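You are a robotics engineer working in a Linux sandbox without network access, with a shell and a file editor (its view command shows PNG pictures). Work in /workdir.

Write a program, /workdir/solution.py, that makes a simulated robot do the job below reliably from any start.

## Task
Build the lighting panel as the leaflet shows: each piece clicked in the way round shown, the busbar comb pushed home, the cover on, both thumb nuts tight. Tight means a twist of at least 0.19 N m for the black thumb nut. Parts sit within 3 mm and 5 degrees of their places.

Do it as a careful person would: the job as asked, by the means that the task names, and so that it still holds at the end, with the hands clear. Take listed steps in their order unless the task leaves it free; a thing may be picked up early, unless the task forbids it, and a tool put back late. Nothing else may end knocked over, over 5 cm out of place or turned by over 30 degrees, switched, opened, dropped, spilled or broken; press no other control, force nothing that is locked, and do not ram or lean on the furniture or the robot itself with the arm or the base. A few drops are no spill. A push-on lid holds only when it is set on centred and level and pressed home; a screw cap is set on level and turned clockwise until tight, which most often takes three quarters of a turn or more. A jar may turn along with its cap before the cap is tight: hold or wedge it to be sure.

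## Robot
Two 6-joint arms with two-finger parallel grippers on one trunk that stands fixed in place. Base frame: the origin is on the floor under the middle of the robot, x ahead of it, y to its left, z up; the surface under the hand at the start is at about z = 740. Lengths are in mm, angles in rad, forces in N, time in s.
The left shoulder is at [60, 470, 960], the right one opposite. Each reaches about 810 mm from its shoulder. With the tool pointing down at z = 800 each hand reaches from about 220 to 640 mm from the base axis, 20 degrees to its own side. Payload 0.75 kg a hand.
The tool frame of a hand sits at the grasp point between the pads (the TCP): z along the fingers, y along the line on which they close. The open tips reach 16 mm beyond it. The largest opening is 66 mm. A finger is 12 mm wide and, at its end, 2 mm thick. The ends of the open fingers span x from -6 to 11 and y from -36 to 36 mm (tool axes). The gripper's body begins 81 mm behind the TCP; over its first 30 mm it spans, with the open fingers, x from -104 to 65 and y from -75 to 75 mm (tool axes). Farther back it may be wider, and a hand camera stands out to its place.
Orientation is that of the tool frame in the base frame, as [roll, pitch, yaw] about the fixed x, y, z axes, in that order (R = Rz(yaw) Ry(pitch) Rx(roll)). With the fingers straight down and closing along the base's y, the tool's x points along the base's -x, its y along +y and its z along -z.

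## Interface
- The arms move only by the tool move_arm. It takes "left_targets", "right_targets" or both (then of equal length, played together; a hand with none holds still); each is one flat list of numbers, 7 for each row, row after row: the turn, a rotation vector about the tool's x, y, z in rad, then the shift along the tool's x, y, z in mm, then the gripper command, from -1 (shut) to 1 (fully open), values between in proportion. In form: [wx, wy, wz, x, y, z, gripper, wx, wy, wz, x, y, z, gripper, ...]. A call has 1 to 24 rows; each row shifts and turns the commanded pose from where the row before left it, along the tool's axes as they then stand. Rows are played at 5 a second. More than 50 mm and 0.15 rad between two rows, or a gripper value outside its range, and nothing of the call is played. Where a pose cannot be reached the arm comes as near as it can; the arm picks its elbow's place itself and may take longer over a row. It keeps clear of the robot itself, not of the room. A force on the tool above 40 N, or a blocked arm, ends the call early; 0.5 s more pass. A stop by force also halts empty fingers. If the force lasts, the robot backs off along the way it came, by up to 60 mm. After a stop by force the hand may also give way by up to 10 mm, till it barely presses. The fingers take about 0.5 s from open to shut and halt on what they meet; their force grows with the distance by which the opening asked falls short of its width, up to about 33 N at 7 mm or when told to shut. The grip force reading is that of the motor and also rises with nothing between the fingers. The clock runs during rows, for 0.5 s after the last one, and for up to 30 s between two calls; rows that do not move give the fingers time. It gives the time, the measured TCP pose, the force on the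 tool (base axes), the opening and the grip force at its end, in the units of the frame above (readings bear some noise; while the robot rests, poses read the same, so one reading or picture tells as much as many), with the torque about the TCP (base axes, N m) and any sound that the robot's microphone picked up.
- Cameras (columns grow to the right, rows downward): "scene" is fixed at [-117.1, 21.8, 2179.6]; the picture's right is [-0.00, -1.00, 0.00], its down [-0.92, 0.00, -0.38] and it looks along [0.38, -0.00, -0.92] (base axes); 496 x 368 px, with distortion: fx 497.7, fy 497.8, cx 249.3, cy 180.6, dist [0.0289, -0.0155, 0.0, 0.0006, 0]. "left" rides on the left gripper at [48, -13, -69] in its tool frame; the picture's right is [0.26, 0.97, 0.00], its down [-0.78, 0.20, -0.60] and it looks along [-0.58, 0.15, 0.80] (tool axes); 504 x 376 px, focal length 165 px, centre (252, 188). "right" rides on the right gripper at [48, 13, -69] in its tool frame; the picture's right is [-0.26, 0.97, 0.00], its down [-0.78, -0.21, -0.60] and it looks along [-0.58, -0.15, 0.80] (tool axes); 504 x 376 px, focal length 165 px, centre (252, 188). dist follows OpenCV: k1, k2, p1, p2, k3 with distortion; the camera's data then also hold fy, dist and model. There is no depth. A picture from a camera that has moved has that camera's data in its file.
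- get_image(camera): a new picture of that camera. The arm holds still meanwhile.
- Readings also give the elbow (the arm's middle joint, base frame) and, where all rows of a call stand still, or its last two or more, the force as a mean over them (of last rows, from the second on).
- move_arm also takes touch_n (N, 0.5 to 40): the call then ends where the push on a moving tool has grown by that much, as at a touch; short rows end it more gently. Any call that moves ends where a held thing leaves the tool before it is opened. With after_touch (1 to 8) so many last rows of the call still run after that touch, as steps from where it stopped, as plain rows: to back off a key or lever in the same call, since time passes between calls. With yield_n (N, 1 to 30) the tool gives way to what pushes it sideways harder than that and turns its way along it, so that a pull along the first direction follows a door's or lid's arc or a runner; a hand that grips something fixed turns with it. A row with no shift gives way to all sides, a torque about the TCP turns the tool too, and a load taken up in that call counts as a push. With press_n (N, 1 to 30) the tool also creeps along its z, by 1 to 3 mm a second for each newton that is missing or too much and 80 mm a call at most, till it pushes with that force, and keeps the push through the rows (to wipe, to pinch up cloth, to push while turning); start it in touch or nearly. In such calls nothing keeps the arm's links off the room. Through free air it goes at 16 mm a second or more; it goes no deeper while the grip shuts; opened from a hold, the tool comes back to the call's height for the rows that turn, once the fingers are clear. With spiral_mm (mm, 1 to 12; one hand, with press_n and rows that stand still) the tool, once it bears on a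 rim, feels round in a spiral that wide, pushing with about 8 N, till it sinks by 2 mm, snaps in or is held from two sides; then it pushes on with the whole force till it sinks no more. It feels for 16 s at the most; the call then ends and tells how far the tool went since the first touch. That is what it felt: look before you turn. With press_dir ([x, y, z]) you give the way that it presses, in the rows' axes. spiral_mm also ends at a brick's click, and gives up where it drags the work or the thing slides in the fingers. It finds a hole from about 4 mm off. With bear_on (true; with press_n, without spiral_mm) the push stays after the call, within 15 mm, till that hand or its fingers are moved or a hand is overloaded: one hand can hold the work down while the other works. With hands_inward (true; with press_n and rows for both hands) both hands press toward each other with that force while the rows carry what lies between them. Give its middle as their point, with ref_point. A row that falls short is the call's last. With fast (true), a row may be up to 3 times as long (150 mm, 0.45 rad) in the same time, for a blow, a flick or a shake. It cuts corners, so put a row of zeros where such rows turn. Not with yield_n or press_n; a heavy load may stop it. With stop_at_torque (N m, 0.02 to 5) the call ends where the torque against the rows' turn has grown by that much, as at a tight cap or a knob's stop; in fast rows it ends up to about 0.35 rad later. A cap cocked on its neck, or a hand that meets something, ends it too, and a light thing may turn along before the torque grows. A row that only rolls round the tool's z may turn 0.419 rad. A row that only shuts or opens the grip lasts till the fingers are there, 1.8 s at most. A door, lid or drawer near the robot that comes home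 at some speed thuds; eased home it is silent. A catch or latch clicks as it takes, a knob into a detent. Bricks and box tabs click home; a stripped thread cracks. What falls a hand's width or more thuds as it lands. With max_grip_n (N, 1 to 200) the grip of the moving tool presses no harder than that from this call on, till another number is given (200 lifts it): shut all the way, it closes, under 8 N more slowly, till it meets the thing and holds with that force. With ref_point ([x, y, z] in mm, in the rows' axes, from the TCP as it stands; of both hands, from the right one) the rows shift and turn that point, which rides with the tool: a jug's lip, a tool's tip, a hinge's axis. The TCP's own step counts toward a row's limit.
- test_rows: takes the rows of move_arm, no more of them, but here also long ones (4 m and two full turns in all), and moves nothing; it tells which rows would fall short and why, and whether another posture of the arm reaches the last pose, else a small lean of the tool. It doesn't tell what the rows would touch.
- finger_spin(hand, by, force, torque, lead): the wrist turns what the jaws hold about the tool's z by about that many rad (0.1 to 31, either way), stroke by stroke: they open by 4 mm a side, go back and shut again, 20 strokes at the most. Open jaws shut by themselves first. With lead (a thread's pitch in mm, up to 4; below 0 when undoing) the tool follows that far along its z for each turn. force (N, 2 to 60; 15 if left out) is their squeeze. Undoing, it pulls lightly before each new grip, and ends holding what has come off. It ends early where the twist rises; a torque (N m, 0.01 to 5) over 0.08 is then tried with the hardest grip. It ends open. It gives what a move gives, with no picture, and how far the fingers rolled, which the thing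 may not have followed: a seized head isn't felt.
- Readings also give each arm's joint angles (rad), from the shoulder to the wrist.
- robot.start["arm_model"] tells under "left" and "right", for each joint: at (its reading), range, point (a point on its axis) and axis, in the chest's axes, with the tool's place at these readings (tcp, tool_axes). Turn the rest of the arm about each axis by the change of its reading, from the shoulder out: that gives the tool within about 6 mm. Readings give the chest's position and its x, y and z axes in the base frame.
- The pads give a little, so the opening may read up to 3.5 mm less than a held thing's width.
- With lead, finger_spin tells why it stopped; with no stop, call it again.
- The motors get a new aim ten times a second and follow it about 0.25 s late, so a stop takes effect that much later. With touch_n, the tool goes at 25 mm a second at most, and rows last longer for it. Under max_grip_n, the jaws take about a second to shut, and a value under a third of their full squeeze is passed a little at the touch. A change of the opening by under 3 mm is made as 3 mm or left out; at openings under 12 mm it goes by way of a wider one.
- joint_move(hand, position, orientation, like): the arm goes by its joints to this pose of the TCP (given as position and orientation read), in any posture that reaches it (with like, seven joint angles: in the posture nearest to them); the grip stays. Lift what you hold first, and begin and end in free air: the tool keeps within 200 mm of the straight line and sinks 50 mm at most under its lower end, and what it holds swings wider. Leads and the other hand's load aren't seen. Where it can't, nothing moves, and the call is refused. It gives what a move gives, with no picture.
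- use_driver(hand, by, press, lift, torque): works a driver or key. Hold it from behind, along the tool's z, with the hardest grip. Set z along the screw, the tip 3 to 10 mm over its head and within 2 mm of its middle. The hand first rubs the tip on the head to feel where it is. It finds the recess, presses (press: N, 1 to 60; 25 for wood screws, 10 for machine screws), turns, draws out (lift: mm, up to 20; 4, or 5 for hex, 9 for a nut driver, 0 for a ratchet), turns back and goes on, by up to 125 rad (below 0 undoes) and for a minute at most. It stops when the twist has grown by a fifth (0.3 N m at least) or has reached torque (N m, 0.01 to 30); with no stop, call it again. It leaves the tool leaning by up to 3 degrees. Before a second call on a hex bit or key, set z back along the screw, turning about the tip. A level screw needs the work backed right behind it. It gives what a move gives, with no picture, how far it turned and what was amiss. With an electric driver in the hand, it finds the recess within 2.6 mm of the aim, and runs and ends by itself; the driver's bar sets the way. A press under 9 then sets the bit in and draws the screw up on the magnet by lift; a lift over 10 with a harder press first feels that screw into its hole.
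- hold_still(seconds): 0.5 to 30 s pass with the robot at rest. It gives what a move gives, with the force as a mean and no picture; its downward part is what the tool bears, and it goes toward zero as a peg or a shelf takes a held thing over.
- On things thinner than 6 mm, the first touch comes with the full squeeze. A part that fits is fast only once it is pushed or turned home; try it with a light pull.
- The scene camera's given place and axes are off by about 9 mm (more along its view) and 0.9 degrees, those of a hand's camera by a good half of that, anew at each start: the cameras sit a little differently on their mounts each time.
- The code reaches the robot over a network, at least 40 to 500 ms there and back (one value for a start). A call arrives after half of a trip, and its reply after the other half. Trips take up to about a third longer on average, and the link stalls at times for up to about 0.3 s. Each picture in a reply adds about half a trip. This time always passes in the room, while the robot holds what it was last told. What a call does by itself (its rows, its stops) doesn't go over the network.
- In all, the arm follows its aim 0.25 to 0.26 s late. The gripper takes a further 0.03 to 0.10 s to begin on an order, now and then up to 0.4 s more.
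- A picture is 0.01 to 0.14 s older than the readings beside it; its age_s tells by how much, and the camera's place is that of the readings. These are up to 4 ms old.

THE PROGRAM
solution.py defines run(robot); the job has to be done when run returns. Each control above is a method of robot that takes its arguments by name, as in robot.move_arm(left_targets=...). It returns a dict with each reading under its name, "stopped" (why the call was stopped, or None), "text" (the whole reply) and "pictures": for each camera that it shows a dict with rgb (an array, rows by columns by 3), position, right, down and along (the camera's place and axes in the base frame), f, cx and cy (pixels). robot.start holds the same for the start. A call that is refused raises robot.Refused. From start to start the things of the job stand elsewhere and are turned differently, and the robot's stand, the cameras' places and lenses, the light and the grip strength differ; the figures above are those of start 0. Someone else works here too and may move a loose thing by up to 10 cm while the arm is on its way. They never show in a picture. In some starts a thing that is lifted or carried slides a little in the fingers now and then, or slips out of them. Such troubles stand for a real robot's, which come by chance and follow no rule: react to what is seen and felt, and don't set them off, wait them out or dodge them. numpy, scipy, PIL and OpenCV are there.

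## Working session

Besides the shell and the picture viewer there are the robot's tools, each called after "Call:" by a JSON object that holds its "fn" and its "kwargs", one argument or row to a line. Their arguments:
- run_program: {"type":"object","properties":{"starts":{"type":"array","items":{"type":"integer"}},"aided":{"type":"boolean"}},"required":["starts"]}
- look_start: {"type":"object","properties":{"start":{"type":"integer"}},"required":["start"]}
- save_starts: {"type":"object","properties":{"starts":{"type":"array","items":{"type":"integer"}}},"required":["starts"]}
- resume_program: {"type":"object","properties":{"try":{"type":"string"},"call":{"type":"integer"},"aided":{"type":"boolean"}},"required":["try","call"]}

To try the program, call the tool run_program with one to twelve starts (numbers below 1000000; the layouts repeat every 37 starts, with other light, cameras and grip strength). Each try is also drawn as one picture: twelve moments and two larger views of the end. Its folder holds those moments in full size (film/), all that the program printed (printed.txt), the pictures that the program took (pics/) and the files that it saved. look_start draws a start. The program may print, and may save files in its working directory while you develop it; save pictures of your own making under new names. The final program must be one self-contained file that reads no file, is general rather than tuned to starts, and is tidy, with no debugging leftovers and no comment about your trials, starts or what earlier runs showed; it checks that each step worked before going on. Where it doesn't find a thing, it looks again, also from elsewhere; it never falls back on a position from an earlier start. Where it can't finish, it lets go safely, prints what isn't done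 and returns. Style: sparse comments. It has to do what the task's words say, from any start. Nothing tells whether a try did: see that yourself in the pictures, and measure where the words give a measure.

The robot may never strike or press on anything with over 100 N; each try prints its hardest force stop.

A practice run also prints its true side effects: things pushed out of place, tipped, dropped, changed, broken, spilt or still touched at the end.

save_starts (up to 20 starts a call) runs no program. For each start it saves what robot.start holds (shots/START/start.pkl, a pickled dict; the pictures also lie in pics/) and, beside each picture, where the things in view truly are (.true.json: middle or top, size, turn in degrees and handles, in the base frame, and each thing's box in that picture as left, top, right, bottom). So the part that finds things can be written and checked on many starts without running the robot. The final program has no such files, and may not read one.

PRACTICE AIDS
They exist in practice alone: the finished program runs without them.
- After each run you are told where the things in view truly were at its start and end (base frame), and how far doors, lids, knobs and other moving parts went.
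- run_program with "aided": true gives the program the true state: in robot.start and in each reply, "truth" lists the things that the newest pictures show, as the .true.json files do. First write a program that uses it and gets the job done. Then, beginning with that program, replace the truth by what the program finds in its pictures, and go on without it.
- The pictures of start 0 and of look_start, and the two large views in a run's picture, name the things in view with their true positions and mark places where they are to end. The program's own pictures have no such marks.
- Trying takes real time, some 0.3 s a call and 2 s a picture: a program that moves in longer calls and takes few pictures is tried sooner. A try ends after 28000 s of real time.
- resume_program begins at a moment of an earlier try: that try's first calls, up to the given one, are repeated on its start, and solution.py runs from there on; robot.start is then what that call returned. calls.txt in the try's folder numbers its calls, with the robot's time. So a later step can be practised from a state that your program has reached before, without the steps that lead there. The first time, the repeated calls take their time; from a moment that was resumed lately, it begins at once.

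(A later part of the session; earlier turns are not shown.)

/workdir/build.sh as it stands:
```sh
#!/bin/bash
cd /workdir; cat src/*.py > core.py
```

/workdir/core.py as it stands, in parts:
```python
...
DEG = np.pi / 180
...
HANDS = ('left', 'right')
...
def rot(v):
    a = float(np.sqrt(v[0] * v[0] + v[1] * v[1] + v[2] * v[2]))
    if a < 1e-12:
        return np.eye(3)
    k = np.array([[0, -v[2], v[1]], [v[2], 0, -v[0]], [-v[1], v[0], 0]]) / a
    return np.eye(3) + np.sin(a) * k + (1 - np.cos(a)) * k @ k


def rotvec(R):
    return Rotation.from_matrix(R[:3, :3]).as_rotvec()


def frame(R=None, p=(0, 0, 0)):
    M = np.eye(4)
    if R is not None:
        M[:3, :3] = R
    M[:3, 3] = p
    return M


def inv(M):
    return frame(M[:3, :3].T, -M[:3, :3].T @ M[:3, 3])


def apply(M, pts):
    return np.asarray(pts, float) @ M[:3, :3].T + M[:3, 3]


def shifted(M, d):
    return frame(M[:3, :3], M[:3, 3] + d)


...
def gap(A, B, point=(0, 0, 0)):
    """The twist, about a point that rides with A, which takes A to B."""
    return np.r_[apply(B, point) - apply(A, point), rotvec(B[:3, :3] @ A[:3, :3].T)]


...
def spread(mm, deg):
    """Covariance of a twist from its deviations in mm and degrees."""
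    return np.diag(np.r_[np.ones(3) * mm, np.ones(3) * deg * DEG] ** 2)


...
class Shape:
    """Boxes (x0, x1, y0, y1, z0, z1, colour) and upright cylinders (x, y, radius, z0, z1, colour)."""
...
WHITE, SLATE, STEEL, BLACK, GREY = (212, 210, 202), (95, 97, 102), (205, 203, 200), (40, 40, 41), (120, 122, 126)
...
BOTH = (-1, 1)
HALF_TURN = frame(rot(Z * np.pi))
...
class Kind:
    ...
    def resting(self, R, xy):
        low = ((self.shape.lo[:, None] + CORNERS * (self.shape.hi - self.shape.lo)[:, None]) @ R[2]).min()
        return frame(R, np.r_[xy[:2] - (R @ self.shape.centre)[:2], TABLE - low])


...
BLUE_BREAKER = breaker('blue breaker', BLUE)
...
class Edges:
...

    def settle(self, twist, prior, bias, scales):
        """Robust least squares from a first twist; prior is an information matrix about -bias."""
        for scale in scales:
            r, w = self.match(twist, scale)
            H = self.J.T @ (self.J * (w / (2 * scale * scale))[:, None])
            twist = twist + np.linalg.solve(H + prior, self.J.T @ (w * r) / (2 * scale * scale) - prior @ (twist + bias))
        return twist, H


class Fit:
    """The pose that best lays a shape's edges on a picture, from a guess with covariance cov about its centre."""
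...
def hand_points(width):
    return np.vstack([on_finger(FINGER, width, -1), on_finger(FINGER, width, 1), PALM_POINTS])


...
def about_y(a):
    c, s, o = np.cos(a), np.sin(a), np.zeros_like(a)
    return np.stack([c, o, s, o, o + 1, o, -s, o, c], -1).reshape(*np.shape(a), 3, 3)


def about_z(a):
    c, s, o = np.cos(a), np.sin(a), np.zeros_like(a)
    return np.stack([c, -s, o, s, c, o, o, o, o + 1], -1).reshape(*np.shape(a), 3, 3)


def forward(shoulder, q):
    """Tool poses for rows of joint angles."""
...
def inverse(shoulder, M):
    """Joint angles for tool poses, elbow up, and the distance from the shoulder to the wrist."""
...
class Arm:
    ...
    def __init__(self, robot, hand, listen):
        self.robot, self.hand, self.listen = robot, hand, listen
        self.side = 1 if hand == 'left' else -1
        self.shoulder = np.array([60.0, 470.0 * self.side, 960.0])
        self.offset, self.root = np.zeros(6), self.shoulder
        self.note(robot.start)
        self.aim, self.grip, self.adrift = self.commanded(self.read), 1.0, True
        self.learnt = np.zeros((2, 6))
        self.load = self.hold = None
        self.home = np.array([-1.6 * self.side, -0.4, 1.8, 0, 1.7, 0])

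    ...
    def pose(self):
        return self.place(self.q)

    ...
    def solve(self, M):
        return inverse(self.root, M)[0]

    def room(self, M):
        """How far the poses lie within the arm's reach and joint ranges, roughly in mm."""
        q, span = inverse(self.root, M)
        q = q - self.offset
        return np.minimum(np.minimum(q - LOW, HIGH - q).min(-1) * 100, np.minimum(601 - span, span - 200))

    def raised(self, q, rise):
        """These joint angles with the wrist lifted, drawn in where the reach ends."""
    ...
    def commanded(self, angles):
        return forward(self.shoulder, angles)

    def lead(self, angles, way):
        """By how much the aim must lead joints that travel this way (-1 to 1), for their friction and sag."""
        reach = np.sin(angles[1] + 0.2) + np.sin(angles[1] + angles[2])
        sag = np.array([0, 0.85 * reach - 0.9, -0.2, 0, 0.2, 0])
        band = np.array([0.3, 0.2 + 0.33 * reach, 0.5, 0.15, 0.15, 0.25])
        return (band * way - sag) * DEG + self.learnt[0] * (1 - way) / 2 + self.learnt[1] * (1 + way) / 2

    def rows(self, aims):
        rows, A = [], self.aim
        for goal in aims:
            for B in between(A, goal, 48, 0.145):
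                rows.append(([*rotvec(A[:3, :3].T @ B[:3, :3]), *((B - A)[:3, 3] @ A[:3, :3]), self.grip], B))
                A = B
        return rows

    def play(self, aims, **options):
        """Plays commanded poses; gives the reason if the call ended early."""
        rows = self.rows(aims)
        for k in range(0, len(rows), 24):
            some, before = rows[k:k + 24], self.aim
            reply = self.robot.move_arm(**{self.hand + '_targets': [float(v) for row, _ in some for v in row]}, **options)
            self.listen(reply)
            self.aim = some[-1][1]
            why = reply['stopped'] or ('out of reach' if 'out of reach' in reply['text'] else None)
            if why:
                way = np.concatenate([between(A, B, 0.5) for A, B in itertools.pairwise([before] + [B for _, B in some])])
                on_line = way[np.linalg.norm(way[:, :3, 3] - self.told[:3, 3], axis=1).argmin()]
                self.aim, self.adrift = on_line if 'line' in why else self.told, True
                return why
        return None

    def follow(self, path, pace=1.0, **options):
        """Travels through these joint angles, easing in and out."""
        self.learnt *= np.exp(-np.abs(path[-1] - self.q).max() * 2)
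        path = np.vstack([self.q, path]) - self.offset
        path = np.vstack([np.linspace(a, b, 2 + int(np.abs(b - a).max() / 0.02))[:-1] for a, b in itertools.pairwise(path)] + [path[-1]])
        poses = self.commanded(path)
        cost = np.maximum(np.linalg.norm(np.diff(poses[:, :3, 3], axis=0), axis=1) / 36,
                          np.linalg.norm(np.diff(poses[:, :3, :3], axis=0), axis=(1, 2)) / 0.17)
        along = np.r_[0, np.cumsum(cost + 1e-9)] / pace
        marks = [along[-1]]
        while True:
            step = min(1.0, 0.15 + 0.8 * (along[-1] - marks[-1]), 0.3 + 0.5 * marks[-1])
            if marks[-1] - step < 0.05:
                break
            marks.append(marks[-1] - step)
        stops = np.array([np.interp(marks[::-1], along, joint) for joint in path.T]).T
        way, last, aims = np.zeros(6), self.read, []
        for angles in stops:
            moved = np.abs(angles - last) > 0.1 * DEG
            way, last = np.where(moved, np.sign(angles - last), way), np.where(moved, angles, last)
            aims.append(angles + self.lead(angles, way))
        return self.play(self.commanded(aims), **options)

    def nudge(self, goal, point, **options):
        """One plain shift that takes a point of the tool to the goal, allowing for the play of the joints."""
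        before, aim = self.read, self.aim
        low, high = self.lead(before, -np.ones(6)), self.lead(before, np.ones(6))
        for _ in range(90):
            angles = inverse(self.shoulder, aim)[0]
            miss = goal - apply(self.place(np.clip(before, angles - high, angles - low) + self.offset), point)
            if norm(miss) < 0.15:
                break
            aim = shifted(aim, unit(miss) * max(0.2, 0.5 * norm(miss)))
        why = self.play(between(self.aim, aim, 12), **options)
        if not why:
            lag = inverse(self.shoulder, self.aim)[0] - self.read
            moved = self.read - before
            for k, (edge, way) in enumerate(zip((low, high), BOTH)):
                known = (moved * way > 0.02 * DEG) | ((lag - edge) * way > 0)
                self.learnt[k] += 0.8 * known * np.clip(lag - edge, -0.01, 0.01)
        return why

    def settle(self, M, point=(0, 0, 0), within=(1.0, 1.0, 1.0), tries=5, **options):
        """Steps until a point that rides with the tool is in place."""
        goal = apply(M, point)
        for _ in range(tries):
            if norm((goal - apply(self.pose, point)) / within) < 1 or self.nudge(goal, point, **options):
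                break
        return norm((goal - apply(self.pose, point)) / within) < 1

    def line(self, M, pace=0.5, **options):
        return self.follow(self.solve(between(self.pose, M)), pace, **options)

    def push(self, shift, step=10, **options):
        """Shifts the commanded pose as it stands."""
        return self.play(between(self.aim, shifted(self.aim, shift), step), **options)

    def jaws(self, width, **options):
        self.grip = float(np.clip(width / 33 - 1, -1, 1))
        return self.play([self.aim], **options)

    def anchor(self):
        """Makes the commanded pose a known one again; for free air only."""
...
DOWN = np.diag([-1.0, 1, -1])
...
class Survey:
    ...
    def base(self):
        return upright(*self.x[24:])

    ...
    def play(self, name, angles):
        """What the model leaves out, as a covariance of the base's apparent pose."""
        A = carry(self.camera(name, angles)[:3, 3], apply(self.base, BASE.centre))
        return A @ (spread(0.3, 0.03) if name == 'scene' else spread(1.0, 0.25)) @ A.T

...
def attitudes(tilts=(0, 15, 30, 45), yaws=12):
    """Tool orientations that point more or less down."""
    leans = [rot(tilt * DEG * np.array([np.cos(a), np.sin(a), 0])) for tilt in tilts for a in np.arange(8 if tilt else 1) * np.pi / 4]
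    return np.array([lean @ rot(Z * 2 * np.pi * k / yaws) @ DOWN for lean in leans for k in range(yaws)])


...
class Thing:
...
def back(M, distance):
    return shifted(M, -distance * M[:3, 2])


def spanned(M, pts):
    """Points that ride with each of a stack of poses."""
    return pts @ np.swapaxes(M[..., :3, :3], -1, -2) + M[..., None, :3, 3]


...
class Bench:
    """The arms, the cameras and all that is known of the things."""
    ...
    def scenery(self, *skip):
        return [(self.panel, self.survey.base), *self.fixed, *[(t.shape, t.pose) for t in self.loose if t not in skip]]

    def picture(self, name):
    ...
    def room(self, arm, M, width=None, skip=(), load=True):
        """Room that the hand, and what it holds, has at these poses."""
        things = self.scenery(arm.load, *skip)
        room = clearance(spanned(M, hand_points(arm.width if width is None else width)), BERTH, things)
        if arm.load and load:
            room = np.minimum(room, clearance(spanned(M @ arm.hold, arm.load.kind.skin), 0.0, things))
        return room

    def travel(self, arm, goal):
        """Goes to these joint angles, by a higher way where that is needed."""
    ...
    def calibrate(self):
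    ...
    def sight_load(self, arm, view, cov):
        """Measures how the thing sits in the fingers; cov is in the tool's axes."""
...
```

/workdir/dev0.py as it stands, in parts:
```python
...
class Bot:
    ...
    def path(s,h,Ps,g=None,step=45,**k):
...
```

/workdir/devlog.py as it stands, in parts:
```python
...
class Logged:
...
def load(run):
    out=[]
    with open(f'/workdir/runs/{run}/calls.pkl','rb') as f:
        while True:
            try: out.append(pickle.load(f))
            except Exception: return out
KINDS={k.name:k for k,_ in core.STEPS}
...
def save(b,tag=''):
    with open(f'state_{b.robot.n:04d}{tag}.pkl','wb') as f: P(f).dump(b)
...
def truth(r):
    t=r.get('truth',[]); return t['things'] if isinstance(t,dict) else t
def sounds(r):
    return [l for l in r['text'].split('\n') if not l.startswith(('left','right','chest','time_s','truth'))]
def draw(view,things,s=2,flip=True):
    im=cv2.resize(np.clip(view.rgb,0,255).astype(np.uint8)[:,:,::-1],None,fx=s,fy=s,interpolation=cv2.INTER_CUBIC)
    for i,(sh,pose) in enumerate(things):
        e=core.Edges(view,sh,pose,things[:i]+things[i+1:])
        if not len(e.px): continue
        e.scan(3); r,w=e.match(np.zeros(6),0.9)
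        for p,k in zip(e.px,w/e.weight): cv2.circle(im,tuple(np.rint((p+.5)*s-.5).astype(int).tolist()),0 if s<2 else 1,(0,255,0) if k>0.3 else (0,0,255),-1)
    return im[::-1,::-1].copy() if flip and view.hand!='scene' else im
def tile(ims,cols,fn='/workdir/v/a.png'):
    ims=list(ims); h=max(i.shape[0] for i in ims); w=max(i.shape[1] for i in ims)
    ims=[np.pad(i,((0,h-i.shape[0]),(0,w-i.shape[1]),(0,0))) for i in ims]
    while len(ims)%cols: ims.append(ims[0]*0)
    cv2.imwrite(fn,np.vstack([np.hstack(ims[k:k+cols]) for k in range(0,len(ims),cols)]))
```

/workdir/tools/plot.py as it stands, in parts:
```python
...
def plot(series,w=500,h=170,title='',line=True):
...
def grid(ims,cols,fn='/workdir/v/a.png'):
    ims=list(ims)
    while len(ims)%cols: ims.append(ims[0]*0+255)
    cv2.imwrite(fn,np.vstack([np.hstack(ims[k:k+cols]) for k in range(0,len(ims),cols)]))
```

Call:
{"fn": "run_program", "kwargs": {
  "starts": [0],
  "aided": true
}}

```text
start 0: the program ran to its end; ended at 78 s after 42 calls; force stops 0; side effects: lb green1 is still touched; picture: runs/012_start0/film.png
truly, at the start (base frame, mm): busbar comb middle [332.0, 77.0, 748.0], turned 89.0 degrees; white panel cover middle [408.0, 410.0, 766.0], turned -91.0 degrees; blue neutral bar middle [574.0, 322.0, 748.0], turned -150.0 degrees; green earth bar middle [698.0, 419.0, 748.0], turned -154.0 degrees; red main switch middle [504.0, -431.0, 758.0], turned 16.0 degrees; black earth leakage trip middle [407.0, -116.0, 758.0], turned -13.0 degrees; green breaker middle [367.0, -265.0, 778.0], turned -91.0 degrees; green breaker middle [597.0, -148.0, 778.0], turned -80.0 degrees; yellow breaker middle [398.0, -327.0, 778.0], turned -68.0 degrees; blue breaker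 middle [334.0, -210.0, 778.0], turned -81.0 degrees; blue breaker middle [521.0, -268.0, 778.0], turned -107.0 degrees; grey time switch middle [634.0, -293.0, 758.0], turned -170.0 degrees; white blanking piece middle [320.0, -61.0, 749.0], turned -166.0 degrees; black end stop middle [636.0, -68.0, 745.0], turned -52.0 degrees; black thumb nut middle [766.0, -360.0, 748.0], turned 75.0 degrees; black thumb nut middle [555.0, -335.0, 748.0], turned 175.0 degrees
truly, at the end (base frame, mm): busbar comb middle [332.0, 77.0, 748.0], turned 89.0 degrees; white panel cover middle [408.0, 410.0, 766.0], turned -91.0 degrees; blue neutral bar middle [574.0, 322.0, 748.0], turned -150.0 degrees; green earth bar middle [698.0, 419.0, 748.0], turned -154.0 degrees; red main switch middle [504.0, -431.0, 758.0], turned 16.0 degrees; black earth leakage trip middle [407.0, -116.0, 758.0], turned -13.0 degrees; green breaker middle [438.0, -11.0, 822.0], turned -90.0 degrees; green breaker middle [597.0, -148.0, 778.0], turned -80.0 degrees; yellow breaker middle [398.0, -327.0, 778.0], turned -68.0 degrees; blue breaker middle [334.0, -210.0, 778.0], turned -81.0 degrees; blue breaker middle [521.0, -268.0, 778.0], turned -107.0 degrees; grey time switch middle [634.0, -293.0, 758.0], turned -170.0 degrees; white blanking piece middle [320.0, -61.0, 749.0], turned -166.0 degrees; black end stop middle [636.0, -68.0, 745.0], turned -52.0 degrees; black thumb nut middle [766.0, -360.0, 748.0], turned 75.0 degrees; black thumb nut middle [555.0, -335.0, 748.0], turned 175.0 degrees
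[-0.5   0.12  0.04  1.94  3.19  3.11] [ 0.44 -0.01  0.06  0.04  1.24 -2.99] [465.36  77.17  -1.57] 9
fit 0.49645675812558343 [-6.69  1.51  0.12  0.    0.    0.  ]
[ 5.02  3.56  7.3   0.01 -0.02 -0.  ]
[3.03 2.54 2.55] [ 1.21 -1.58 -0.09]
[1.54 1.12 2.05] [ 1.15 -1.58  0.03]
[ 0.04 -0.48  0.15] [ 1.21 -1.58 -0.09]
[3.12 1.65 4.34] [ 1.27 -1.59 -0.14]
fit 0.4532104836914203 [-0.11  0.11  0.16  0.   -0.    0.  ]
[ 0.81  1.21 -1.84] [ 0.94 -1.    0.1 ]
[ 0.11  0.71 -0.09] [ 1.31 -1.55  0.1 ]
[-0.78  0.2   0.21] [ 1.31 -1.55  0.1 ]
44.2 32.9 []
held 0.3931414319045397 [ 0.49 -1.17  0.09  0.   -0.   -0.01]
held 0.4576929939188682 [ 0.   -0.11  0.07  0.    0.    0.  ]
base 0.5831175558784464 [ 2.25  1.68  0.66 -0.   -0.   -0.  ]
call 42
```

View /workdir/v/a.png

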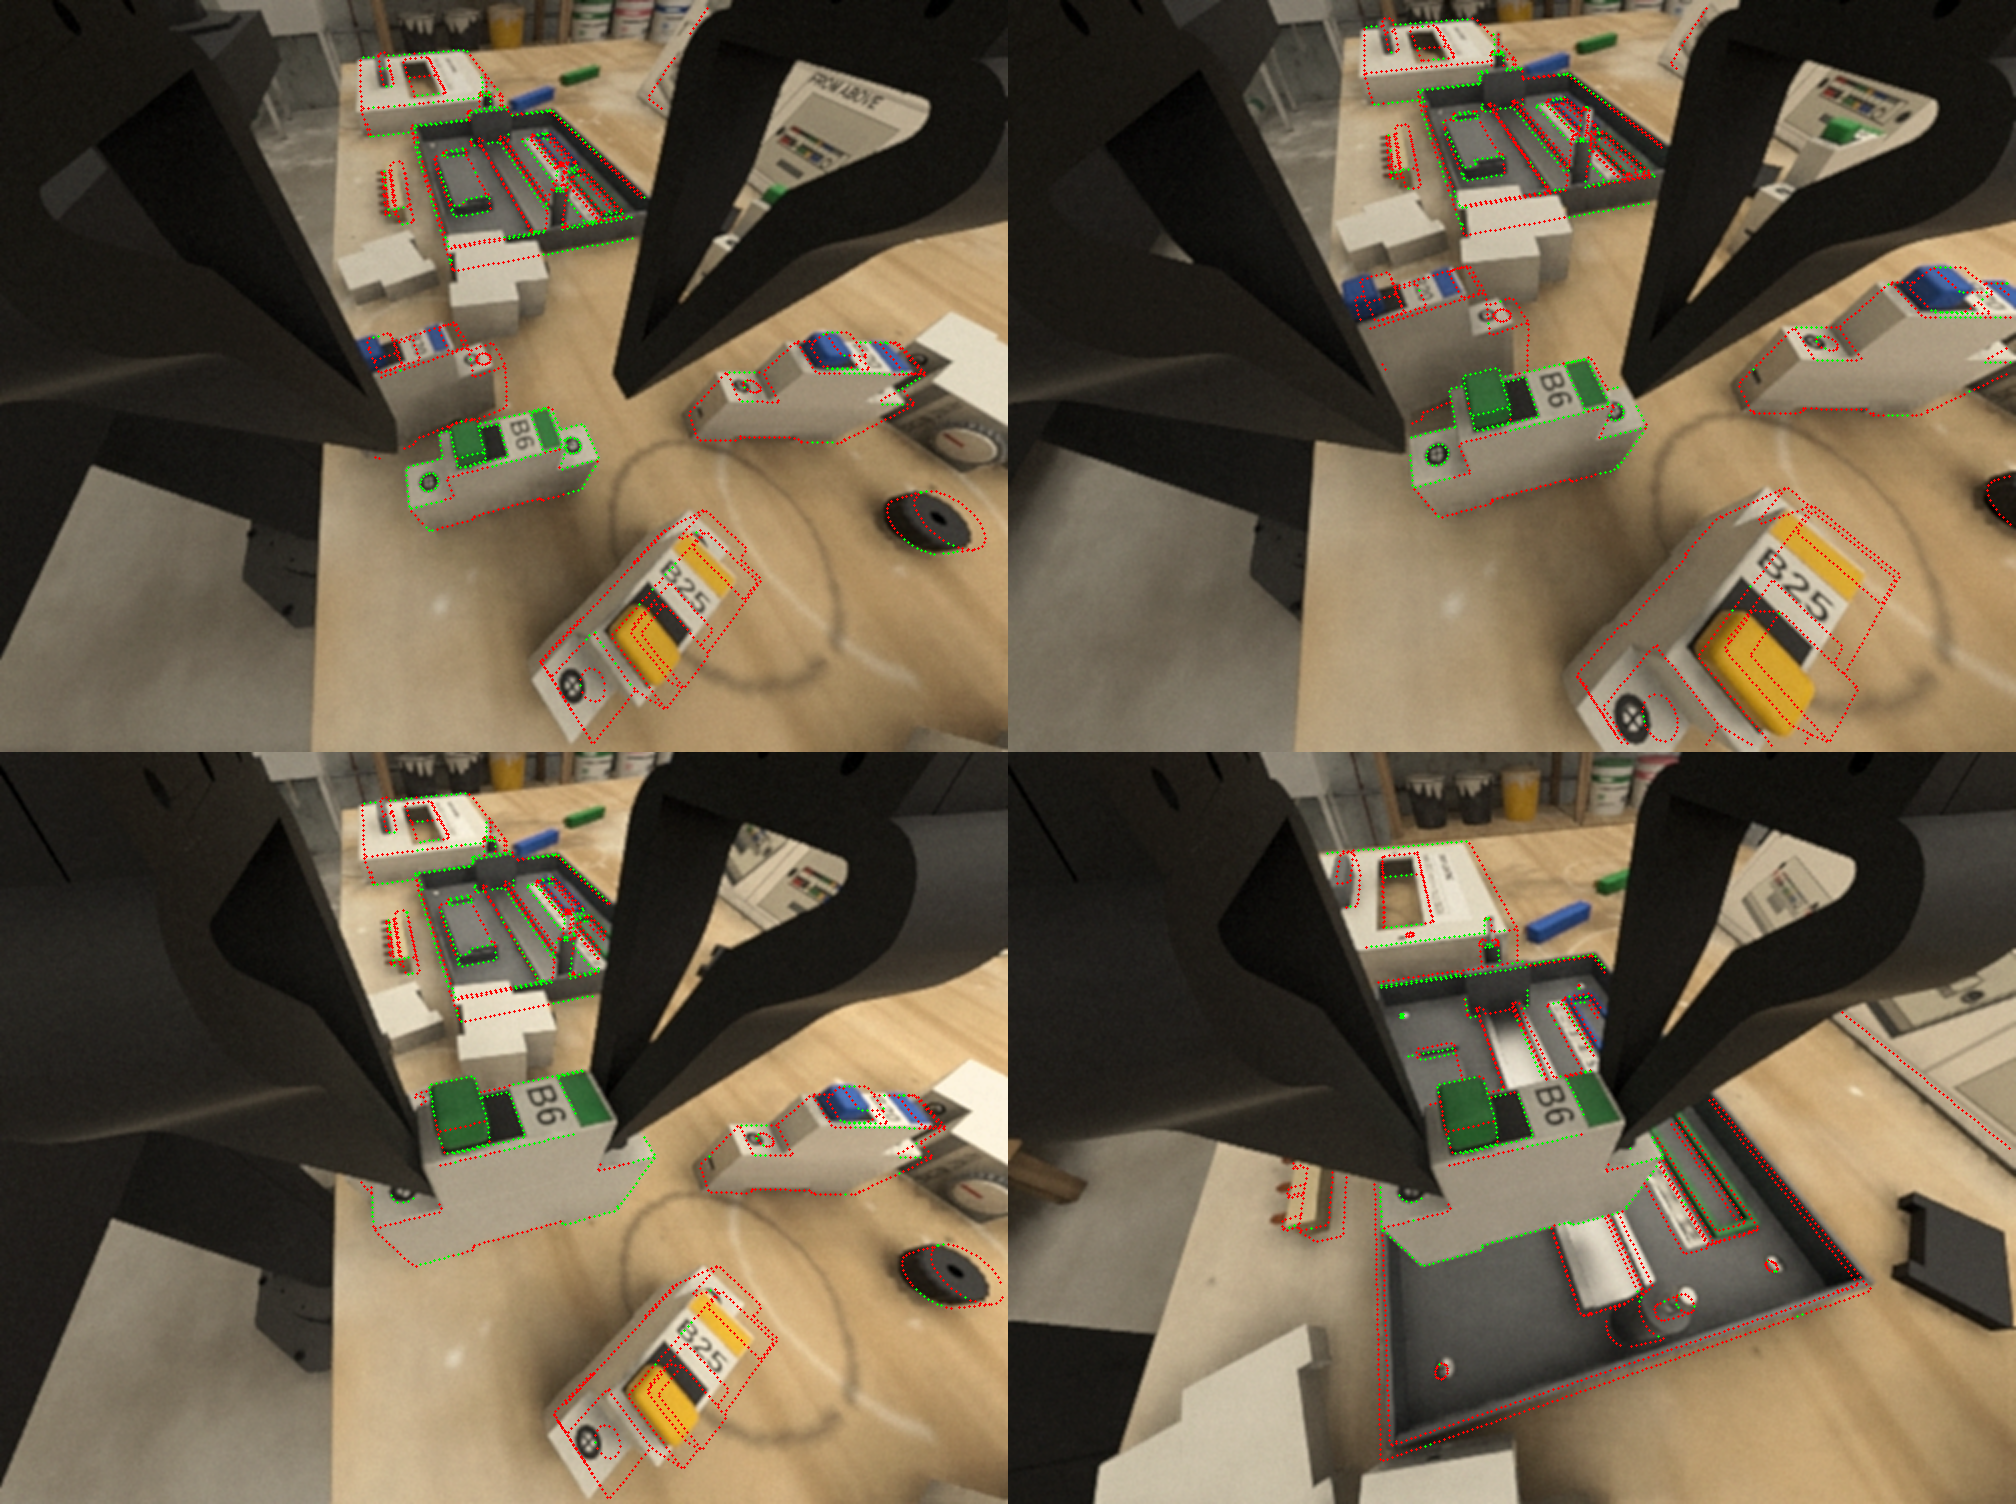

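```bash
cd /workdir && cat > tools/aims.py <<'E'
import sys; sys.path.insert(0,'/workdir')
from core import *; from devlog import *
def trace(run,h):
    L=load(run); sh=np.array([60,470*(1 if h=='left' else -1),960.]); aim=None; out=[]
    for i,(n,k,r) in enumerate(L):
        told=frame(Rotation.from_euler('xyz',r[h+'_orientation']).as_matrix(),r[h+'_position']) if h+'_position' in r else None
        if n=='joint_move' and k['hand']==h: aim=frame(Rotation.from_euler('xyz',k['orientation']).as_matrix(),k['position']); out.append((i,'J',aim,told,k,r))
        if n=='move_arm' and h+'_targets' in k:
            if aim is None: aim=told
            rows=np.reshape(k[h+'_targets'],(-1,7))
            for w in rows: aim=aim@frame(rot(w[:3]),w[3:6])
            out.append((i,f'{len(rows)}r{np.abs(rows[:,:3]).max():.0e}',aim,told,k,r))
    return sh,out
if __name__=='__main__':
    sh,out=trace(sys.argv[1],sys.argv[2]); pa=pq=None
    for i,n,aim,told,k,r in out:
        a,q=inverse(sh,aim)[0]/DEG,inverse(sh,told)[0]/DEG
        if pa is not None and i>=int(sys.argv[3]): print(i,n,'da',a-pa,'dq',q-pq,'lag',a-q,'t',r['time_s'])
        pa,pq=a,q
E
python3 tools/aims.py 012_start0 right 26
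```

```text
27 15r3e-02 da [-58.12  37.34   9.08  -0.   -43.65 -55.34] dq [-57.28  36.58   9.12  -0.2  -43.12 -54.96] lag [-0.22 -0.15  0.03 -0.12 -0.28  0.03] t 61.8
29 4r1e-02 da [ 1.34  3.52  3.01  0.39 -6.56  1.05] dq [ 0.86  3.63  3.06 -0.01 -6.68  0.88] lag [ 0.26 -0.25 -0.02  0.28 -0.16  0.21] t 63.5
30 2r0e+00 da [-0.58 -0.01 -2.18 -0.    2.19 -0.57] dq [-0.05  0.06 -1.32  0.01  2.01 -0.06] lag [-0.27 -0.32 -0.88  0.27  0.02 -0.31] t 64.6
31 1r0e+00 da [ 0.6   0.33 -0.57 -0.01  0.23  0.61] dq [ 0.02  0.21 -0.47  0.06  0.23  0.09] lag [ 0.31 -0.19 -0.97  0.2   0.02  0.2 ] t 65.4
32 1r0e+00 da [ 0.   -0.02 -0.48 -0.    0.5   0.01] dq [ 0.1   0.08 -0.62 -0.06  0.58  0.02] lag [ 0.22 -0.29 -0.83  0.25 -0.05  0.19] t 66.2
33 1r0e+00 da [-0.57 -0.92  2.21  0.01 -1.29 -0.58] dq [ 0.03  0.03  1.04 -0.06 -1.03  0.01] lag [-0.38 -1.23  0.34  0.33 -0.31 -0.4 ] t 67.1
35 3r0e+00 da [-0.04  3.47  0.41  0.01 -3.88 -0.06] dq [-0.15  2.42  0.78  0.04 -3.98 -0.12] lag [-0.27 -0.19 -0.03  0.3  -0.22 -0.34] t 68.5
36 1r0e+00 da [ 0.13  0.69 -1.7  -0.01  1.01  0.14] dq [-0.01  0.68 -0.71  0.02  0.69 -0.02] lag [-0.13 -0.17 -1.02  0.27  0.1  -0.18] t 69.3
37 1r0e+00 da [ 0.05  0.05 -0.08 -0.    0.03  0.05] dq [-0.01  0.18 -0.24 -0.    0.06 -0.01] lag [-0.06 -0.3  -0.87  0.27  0.08 -0.11] t 70.2
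38 1r0e+00 da [0. 0. 0. 0. 0. 0.] dq [-0.03  0.08 -0.11 -0.    0.03 -0.14] lag [-0.03 -0.38 -0.76  0.27  0.04  0.03] t 71.7
39 6r9e-03 da [-0.1  -8.17 -2.67 -0.08 10.23 -0.04] dq [-0.02 -6.86 -2.5   0.01 10.1  -0.02] lag [-0.11 -1.68 -0.93  0.19  0.17  0.01] t 73.5
41 15r2e-02 da [ 16.76  59.15 -99.19   0.27  41.66  16.  ] dq [ 16.5   53.72 -96.01   0.49  40.43  15.82] lag [ 0.14  3.74 -4.11 -0.03  1.41  0.2 ] t 77.4
```

```bash
cd /workdir && python3 - <<'E'
s=open('src/50_arm.py').read()
s=s.replace('''    def play(self, aims, **options):
        """Plays commanded poses; gives the reason if the call ended early."""
        rows = self.rows(aims)
''','''    def play(self, aims, rest=4, **options):
        """Plays commanded poses and lets the joints come to rest; gives the reason if the call ended early."""
        rows = self.rows([*aims, *[aims[-1]] * rest])
''')
s=s.replace('''                rows.append(([*rotvec(A[:3, :3].T @ B[:3, :3]), *((B - A)[:3, 3] @ A[:3, :3]), self.grip], B))''','''                step = np.r_[rotvec(A[:3, :3].T @ B[:3, :3]), (B - A)[:3, 3] @ A[:3, :3]]
                rows.append(([*np.where(np.abs(step) < 1e-9, 0, step), self.grip], B))''')
s=s.replace("sag = np.array([0, 0.85 * reach - 0.9, -0.2, 0, 0.2, 0])","sag = np.array([0, 0.85 * reach - 0.7, 0.4, 0, 0.1, 0])")
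open('src/50_arm.py','w').write(s)
E
./build.sh
cat > solution.py <<'E'
import sys; sys.path.insert(0,'/workdir')
from core import *
from devlog import *
def run(robot):
    robot=Logged(robot); b=Bench(robot); rng=np.random.default_rng(int(robot.start['left_position'][0]*10))
    for a in b.arms.values(): a.anchor(); a.follow([a.home])
    A=attitudes((0,0,20,40),12); out=[]
    for h,a in b.arms.items():
        for i in range(14):
            while True:
                M=frame(A[rng.integers(len(A))],(rng.uniform(280,600),a.side*rng.uniform(-50,560),880))
                if a.room(M)>6 and spanned(M,hand_points(66))[:,2].min()>850: break
            q=a.solve(M); a.follow([a.raised(a.q,60),a.raised(q,60),q])
            a0=inverse(a.shoulder,a.aim)[0]; s=rng.choice([-1,1],6)
            for way in (s,-s):
                aq=a0+way*np.array([1,1.5,1.5,1,1,1])*DEG; q0=a.read
                a.play([a.commanded(aq)],rest=0); q1=a.read
                a.play([a.aim],rest=0); q2=a.read
                a.play([a.aim],rest=3); out.append((h,way,aq,q0,q1,q2,a.read))
        a.follow([a.raised(a.q,60),a.home])
    pickle.dump(out,open('lead.pkl','wb'))
E
```

```text
(no output)
```

Call:
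{"fn": "run_program", "kwargs": {
  "starts": [0,1,2],
  "aided": true
}}

```text
start 0: the program ran to its end; ended at 394 s after 223 calls; force stops 0; side effects: none; picture: runs/013_start0/film.png
truly, at the start (base frame, mm): busbar comb middle [332.0, 77.0, 748.0], turned 89.0 degrees; white panel cover middle [408.0, 410.0, 766.0], turned -91.0 degrees; blue neutral bar middle [574.0, 322.0, 748.0], turned -150.0 degrees; green earth bar middle [698.0, 419.0, 748.0], turned -154.0 degrees; red main switch middle [504.0, -431.0, 758.0], turned 16.0 degrees; black earth leakage trip middle [407.0, -116.0, 758.0], turned -13.0 degrees; green breaker middle [367.0, -265.0, 778.0], turned -91.0 degrees; green breaker middle [597.0, -148.0, 778.0], turned -80.0 degrees; yellow breaker middle [398.0, -327.0, 778.0], turned -68.0 degrees; blue breaker middle [334.0, -210.0, 778.0], turned -81.0 degrees; blue breaker middle [521.0, -268.0, 778.0], turned -107.0 degrees; grey time switch middle [634.0, -293.0, 758.0], turned -170.0 degrees; white blanking piece middle [320.0, -61.0, 749.0], turned -166.0 degrees; black end stop middle [636.0, -68.0, 745.0], turned -52.0 degrees; black thumb nut middle [766.0, -360.0, 748.0], turned 75.0 degrees; black thumb nut middle [555.0, -335.0, 748.0], turned 175.0 degrees
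truly, at the end (base frame, mm): busbar comb middle [332.0, 77.0, 748.0], turned 89.0 degrees; white panel cover middle [408.0, 410.0, 766.0], turned -91.0 degrees; blue neutral bar middle [574.0, 322.0, 748.0], turned -150.0 degrees; green earth bar middle [698.0, 419.0, 748.0], turned -154.0 degrees; red main switch middle [504.0, -431.0, 758.0], turned 16.0 degrees; black earth leakage trip middle [407.0, -116.0, 758.0], turned -13.0 degrees; green breaker middle [367.0, -265.0, 778.0], turned -91.0 degrees; green breaker middle [597.0, -148.0, 778.0], turned -80.0 degrees; yellow breaker middle [398.0, -327.0, 778.0], turned -68.0 degrees; blue breaker middle [334.0, -210.0, 778.0], turned -81.0 degrees; blue breaker middle [521.0, -268.0, 778.0], turned -107.0 degrees; grey time switch middle [634.0, -293.0, 758.0], turned -170.0 degrees; white blanking piece middle [320.0, -61.0, 749.0], turned -166.0 degrees; black end stop middle [636.0, -68.0, 745.0], turned -52.0 degrees; black thumb nut middle [766.0, -360.0, 748.0], turned 75.0 degrees; black thumb nut middle [555.0, -335.0, 748.0], turned 175.0 degrees

start 1: the program ran to its end; ended at 380 s after 220 calls; force stops 0; side effects: none; picture: runs/013_start1/film.png
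truly, at the start (base frame, mm): busbar comb middle [287.0, 54.0, 748.0], turned -98.0 degrees; white panel cover middle [357.0, 440.0, 766.0], turned 91.0 degrees; blue neutral bar middle [564.0, 581.0, 748.0], turned 64.0 degrees; green earth bar middle [697.0, 365.0, 748.0], turned 134.0 degrees; red main switch middle [557.0, -158.0, 758.0], turned -10.0 degrees; black earth leakage trip middle [277.0, 204.0, 758.0], turned 171.0 degrees; green breaker middle [327.0, -190.0, 778.0], turned -93.0 degrees; green breaker middle [431.0, -82.0, 778.0], turned -76.0 degrees; yellow breaker middle [340.0, -274.0, 778.0], turned -102.0 degrees; blue breaker middle [316.0, -128.0, 778.0], turned -80.0 degrees; blue breaker middle [442.0, -232.0, 778.0], turned -99.0 degrees; grey time switch middle [405.0, -362.0, 758.0], turned 116.0 degrees; white blanking piece middle [587.0, -384.0, 749.0], turned 47.0 degrees; black end stop middle [576.0, 97.0, 745.0], turned 23.0 degrees; black thumb nut middle [340.0, -79.0, 748.0], turned 8.0 degrees; black thumb nut middle [259.0, -266.0, 748.0], turned -69.0 degrees
truly, at the end (base frame, mm): busbar comb middle [287.0, 54.0, 748.0], turned -98.0 degrees; white panel cover middle [357.0, 440.0, 766.0], turned 91.0 degrees; blue neutral bar middle [564.0, 581.0, 748.0], turned 64.0 degrees; green earth bar middle [697.0, 365.0, 748.0], turned 134.0 degrees; red main switch middle [557.0, -158.0, 758.0], turned -10.0 degrees; black earth leakage trip middle [277.0, 204.0, 758.0], turned 171.0 degrees; green breaker middle [327.0, -190.0, 778.0], turned -93.0 degrees; green breaker middle [431.0, -82.0, 778.0], turned -76.0 degrees; yellow breaker middle [340.0, -274.0, 778.0], turned -102.0 degrees; blue breaker middle [316.0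, -128.0, 778.0], turned -80.0 degrees; blue breaker middle [442.0, -232.0, 778.0], turned -99.0 degrees; grey time switch middle [405.0, -362.0, 758.0], turned 116.0 degrees; white blanking piece middle [587.0, -384.0, 749.0], turned 47.0 degrees; black end stop middle [576.0, 97.0, 745.0], turned 23.0 degrees; black thumb nut middle [340.0, -79.0, 748.0], turned 8.0 degrees; black thumb nut middle [259.0, -266.0, 748.0], turned -69.0 degrees

start 2: the program ran to its end; ended at 402 s after 219 calls; force stops 0; side effects: none; picture: runs/013_start2/film.png
truly, at the start (base frame, mm): busbar comb middle [279.0, 20.0, 748.0], turned 77.0 degrees; white panel cover middle [391.0, 489.0, 766.0], turned -89.0 degrees; blue neutral bar middle [724.0, 515.0, 748.0], turned 78.0 degrees; green earth bar middle [601.0, 327.0, 748.0], turned 102.0 degrees; red main switch middle [576.0, -67.0, 758.0], turned -77.0 degrees; black earth leakage trip middle [330.0, -104.0, 778.0], turned -93.0 degrees; green breaker middle [317.0, -206.0, 778.0], turned -104.0 degrees; green breaker middle [456.0, -101.0, 778.0], turned -93.0 degrees; yellow breaker middle [382.0, -293.0, 778.0], turned -81.0 degrees; blue breaker middle [414.0, -54.0, 778.0], turned -96.0 degrees; blue breaker middle [441.0, -224.0, 778.0], turned -95.0 degrees; grey time switch middle [585.0, 58.0, 758.0], turned -154.0 degrees; white blanking piece middle [608.0, -368.0, 749.0], turned 170.0 degrees; black end stop middle [556.0, -270.0, 745.0], turned -34.0 degrees; black thumb nut middle [677.0, -219.0, 748.0], turned 21.0 degrees; black thumb nut middle [283.0, -349.0, 748.0], turned 66.0 degrees
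truly, at the end (base frame, mm): busbar comb middle [279.0, 20.0, 748.0], turned 77.0 degrees; white panel cover middle [391.0, 489.0, 766.0], turned -89.0 degrees; blue neutral bar middle [724.0, 515.0, 748.0], turned 78.0 degrees; green earth bar middle [601.0, 327.0, 748.0], turned 102.0 degrees; red main switch middle [576.0, -67.0, 758.0], turned -77.0 degrees; black earth leakage trip middle [330.0, -104.0, 778.0], turned -93.0 degrees; green breaker middle [317.0, -206.0, 778.0], turned -104.0 degrees; green breaker middle [456.0, -101.0, 778.0], turned -93.0 degrees; yellow breaker middle [382.0, -293.0, 778.0], turned -81.0 degrees; blue breaker middle [414.0, -54.0, 778.0], turned -96.0 degrees; blue breaker middle [441.0, -224.0, 778.0], turned -95.0 degrees; grey time switch middle [585.0, 58.0, 758.0], turned -154.0 degrees; white blanking piece middle [608.0, -368.0, 749.0], turned 170.0 degrees; black end stop middle [556.0, -270.0, 745.0], turned -34.0 degrees; black thumb nut middle [677.0, -219.0, 748.0], turned 21.0 degrees; black thumb nut middle [283.0, -349.0, 748.0], turned 66.0 degrees
```

```bash
cd /workdir && cat > tools/lead.py <<'E'
import sys; sys.path.insert(0,'/workdir'); sys.path.insert(0,'/workdir/tools')
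from core import *; from devlog import *; from plot import *
ims=[[] for _ in range(6)]
for s in (0,1,2):
    D=pickle.load(open(f'/workdir/runs/013_start{s}/lead.pkl','rb'))
    for h in HANDS:
        d=[x for x in D if x[0]==h]; way,aq,q0,q1,q2,q3=[np.array([x[k] for x in d]) for k in range(1,7)]
        lag=(aq-q3)/DEG; band=(lag*way).reshape(-1,2,6).mean(1); mid=lag.reshape(-1,2,6).mean(1)
        print(s,h,'creep',((q2-q1)*way/DEG).mean(0),((q3-q2)*way/DEG).mean(0),'band',band.mean(0),band.std(0),'mid',mid.mean(0),mid.std(0))
        q=q3[::2]; M=forward(np.zeros(3),q); up=about_z(q[:,0]); rad=up[:,:,0]
        tm=(M[:,:3,2]*rad).sum(1); f1=np.sin(q[:,1]+.2); f2=np.sin(q[:,1]+q[:,2])
        fore=up@about_y(q[:,1]+q[:,2]); ax3=fore[:,:,2]; ax4=(fore@about_z(q[:,3]))[:,:,1]
        g=np.cross(M[:,:3,2],-Z)
        ims[0].append((f1+f2+.5*tm,band[:,1],mid[:,1])); ims[1].append((f2+.7*tm,band[:,2],mid[:,2])); ims[2].append(((g*ax3).sum(1),band[:,3],mid[:,3])); ims[3].append(((g*ax4).sum(1),band[:,4],mid[:,4])); ims[4].append((f1+f2+.5*tm,band[:,0],mid[:,0])); ims[5].append((tm,band[:,5],mid[:,5]))
grid([plot([(r[0],r[k]) for r in rows],title=f'{n} {"band mid".split()[k-1]}',line=False,w=420) for n,rows in zip('shoulder elbow roll pitch waist spin'.split(),ims) for k in (1,2)],4)
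E
python3 tools/lead.py
```

```text
0 left creep [0.02 0.05 0.09 0.07 0.03 0.05] [ 0.    0.01  0.06  0.01 -0.01 -0.01] band [0.18 0.59 0.32 0.08 0.22 0.29] [0.08 0.12 0.17 0.13 0.1  0.17] mid [ 0.04 -1.14 -0.47  0.03  0.09  0.05] [0.13 0.24 0.23 0.17 0.24 0.2 ]
0 right creep [0.04 0.06 0.12 0.08 0.1  0.07] [0.   0.03 0.04 0.   0.   0.01] band [0.17 0.65 0.33 0.11 0.06 0.22] [0.09 0.16 0.15 0.08 0.16 0.1 ] mid [-0.05 -0.91 -0.65 -0.03  0.09  0.01] [0.08 0.3  0.21 0.14 0.12 0.22]
1 left creep [0.02 0.06 0.09 0.06 0.05 0.03] [0.   0.02 0.03 0.   0.01 0.  ] band [0.16 0.63 0.32 0.11 0.11 0.31] [0.07 0.16 0.18 0.08 0.16 0.14] mid [ 0.04 -1.11 -0.59  0.02  0.19  0.06] [0.08 0.17 0.21 0.13 0.2  0.16]
1 right creep [0.02 0.07 0.11 0.08 0.1  0.11] [ 0.01  0.03  0.06  0.01 -0.    0.02] band [0.15 0.62 0.38 0.14 0.04 0.21] [0.07 0.11 0.15 0.09 0.14 0.1 ] mid [ 0.08 -1.1  -0.45  0.    0.04  0.01] [0.13 0.34 0.33 0.17 0.21 0.16]
2 left creep [0.02 0.06 0.1  0.05 0.07 0.06] [0.01 0.03 0.05 0.02 0.01 0.  ] band [0.17 0.62 0.28 0.12 0.08 0.18] [0.12 0.08 0.12 0.17 0.14 0.19] mid [-0.03 -1.08 -0.4  -0.01  0.06 -0.04] [0.11 0.24 0.22 0.15 0.13 0.14]
2 right creep [0.03 0.07 0.09 0.09 0.03 0.09] [0.01 0.02 0.03 0.01 0.01 0.02] band [0.18 0.6  0.33 0.11 0.11 0.27] [0.1  0.18 0.21 0.13 0.13 0.21] mid [ 0.02 -1.03 -0.52 -0.07  0.02  0.01] [0.1  0.34 0.27 0.19 0.25 0.2 ]
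```

View /workdir/v/a.png

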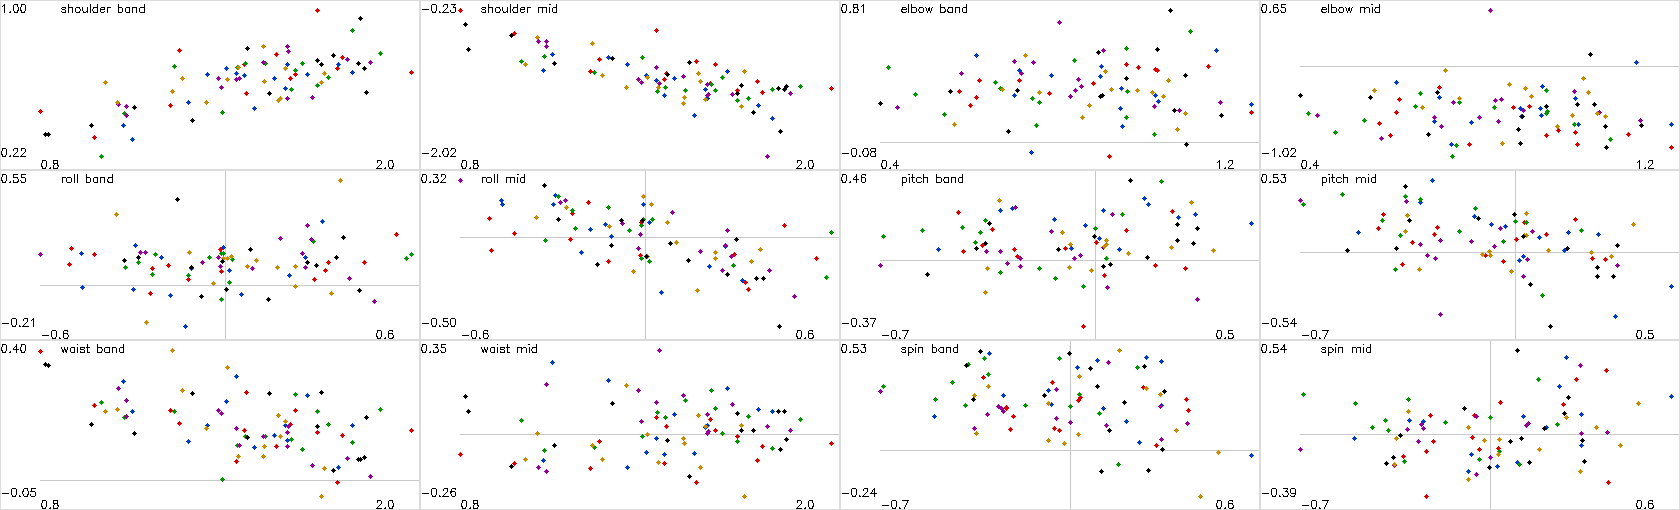

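```bash
cd /workdir && python3 - <<'E'
s=open('src/50_arm.py').read()
a=s.index("        reach = np.sin(angles[1]"); b=s.index("    def rows(")
s=s[:a]+'''        fore = about_y(angles[1] + angles[2])
        axes = np.array([fore[:, 2], (fore @ about_z(angles[3]))[:, 1]])
        tool = fore @ about_z(angles[3]) @ about_y(angles[4])[:, 2]
        reach = np.sin(angles[1] + 0.2) + fore[0, 2] + 0.5 * tool[0]
        sag = np.r_[0, 0.1 + 0.66 * reach, 0.52, axes @ np.cross(Z, tool) * [0.4, 0.25] - [0, 0.08], 0]
        band = np.array([0.2, 0.2 + 0.28 * reach, 0.34, 0.1, 0.1, 0.24])
        return (band * way - sag) * DEG + self.learnt[0] * (1 - way) / 2 + self.learnt[1] * (1 + way) / 2

    def learn(self, travel):
        """Notes the lag of joints that have just travelled, or that lag more than was thought possible."""
        lag = inverse(self.shoulder, self.aim)[0] - self.read
        for k, way in enumerate(BOTH):
            news = np.clip(lag - self.lead(self.read, way * np.ones(6)), -0.012, 0.012)
            shown = (travel * way > 0) | (news * way > 0)
            self.learnt[k] += news * shown * np.where(self.known[k], 0.6, 1)
            self.learnt[1 - k] += news * shown * ~self.known.any(0)
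            self.known[k] |= shown

'''+s[b:]
s=s.replace("        self.learnt = np.zeros((2, 6))\n","        self.learnt, self.known = np.zeros((2, 6)), np.zeros((2, 6), bool)\n")
s=s.replace("        self.learnt *= np.exp(-np.abs(path[-1] - self.q).max() * 2)\n","        self.learnt[:], self.known[:] = 0, False\n")
s=s.replace("        return self.play(self.commanded(aims), **options)\n","""        why = self.play(self.commanded(aims), **options)
        if not why:
            self.learn(way * (np.abs(path[-1] - path[max(0, len(path) - 8)]) > DEG))
        return why
""")
a=s.index("            lag = inverse(self.shoulder, self.aim)[0] - self.read\n            moved"); b=s.index("    def settle(")
s=s[:a]+"            self.learn((self.read - before) * (np.abs(self.read - before) > 0.12 * DEG))\n        return why\n\n"+s[b:]
s=s.replace("aims, rest=4,","aims, rest=3,")
open('src/50_arm.py','w').write(s)
E
./build.sh
cat > solution.py <<'E'
import sys; sys.path.insert(0,'/workdir')
from core import *
from devlog import *
def run(robot):
    robot=Logged(robot); b=Bench(robot)
    b.fixed=[(Shape([(-212,212,0,5,0,300,WHITE)]),frame(rot(Z*-96*DEG)@rot(X*-0.5),(745,90,740)))]
    b.calibrate(); S=b.survey
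    print(S.x[:6]/DEG,S.x[9:15]/DEG,S.x[24:],len(S.sightings))
    b.picture('scene'); T=truth(robot.last)
    for t in T:
        if t['name'] in KINDS and t['tilt']==0:
            k=KINDS[t['name']]; b.loose.append(Thing(k,k.resting(rot(Z*t['yaw']*DEG),np.array(t['centre']))))
    save(b)
    arm=b.arms['right']; th=[t for t in b.loose if t.kind is BLUE_BREAKER and t.pose[0,3]<400][0]
    G=frame(DOWN,(3,0,62))
    Gs=[G,HALF_TURN@G]; G=min(Gs,key=lambda G:abs(arm.solve(S.base@frame(p=(45,0,5))@G)[5]))
    b.travel(arm,arm.solve(back(th.pose@G,60)))
    v=b.picture('right'); f=Fit(v,th.shape,th.pose,spread((8,8,1.5),(.4,.4,3)),b.scenery(th)); print('fit',f.share,f.twist); th.pose=f.pose
    M=th.pose@G
    def rep(M): t=gap(arm.pose,M); print('  ',t[:3],t[3:]/DEG)
    arm.line(back(M,25)); rep(back(M,25))
    for k in range(4): arm.nudge(back(M,25)[:3,3],(0,0,0)); rep(back(M,25))
    print()
    for k in range(3): arm.nudge(M[:3,3],(0,0,0)); rep(M)
    arm.jaws(0); print(arm.width,robot.last['right_gripper_force'],sounds(robot.last))
    arm.load,arm.hold=th,inv(arm.pose)@th.pose; h0=arm.hold
    arm.line(shifted(arm.pose,Z*60))
    v=b.picture('right'); f=b.sight_load(arm,v,spread((1.5,2,1.5),(1,3,1.5))); print('held',f.share,gap(h0,arm.hold))
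    seat=S.base@frame(p=(45,0,5.1))
    M=shifted(seat@inv(arm.hold),Z*20); print('room',arm.room(M))
    b.travel(arm,arm.solve(M)); rep(M)
    v=b.picture('right'); h0=arm.hold; f=b.sight_load(arm,v,spread(1,1)); print('held',f.share,gap(h0,arm.hold))
    f=Fit(v,b.panel,S.base,spread(2,.4),b.scenery()[1:]); print('base',f.share,f.twist[:3],f.twist[3:]/DEG)
    b.local=f.pose; save(b); print('call',robot.n)
    seat=b.local@frame(p=(45,0,5.1)); foot=arm.hold[:3,3]
    def rep(): t=gap(np.eye(4),inv(seat)@arm.pose@arm.hold); print('  ',t[:3],t[3:]/DEG,arm.force,sounds(robot.last))
    for k in range(3): arm.nudge(apply(seat,Z*9),foot); rep()
    save(b); print('call',robot.n)
    arm.push(-Z*20,touch_n=5); rep()
    for k in range(4):
        arm.push(-Z*2); rep()
    v=b.picture('right'); h0=arm.hold; f=b.sight_load(arm,v,spread(1.5,1.5)); print('held',f.share,gap(h0,arm.hold))
    print([t for t in truth(robot.last) if 'blue br' in t['name']])
    tile([draw(v,b.scenery())],1)
E
```

```text
(no output)
```

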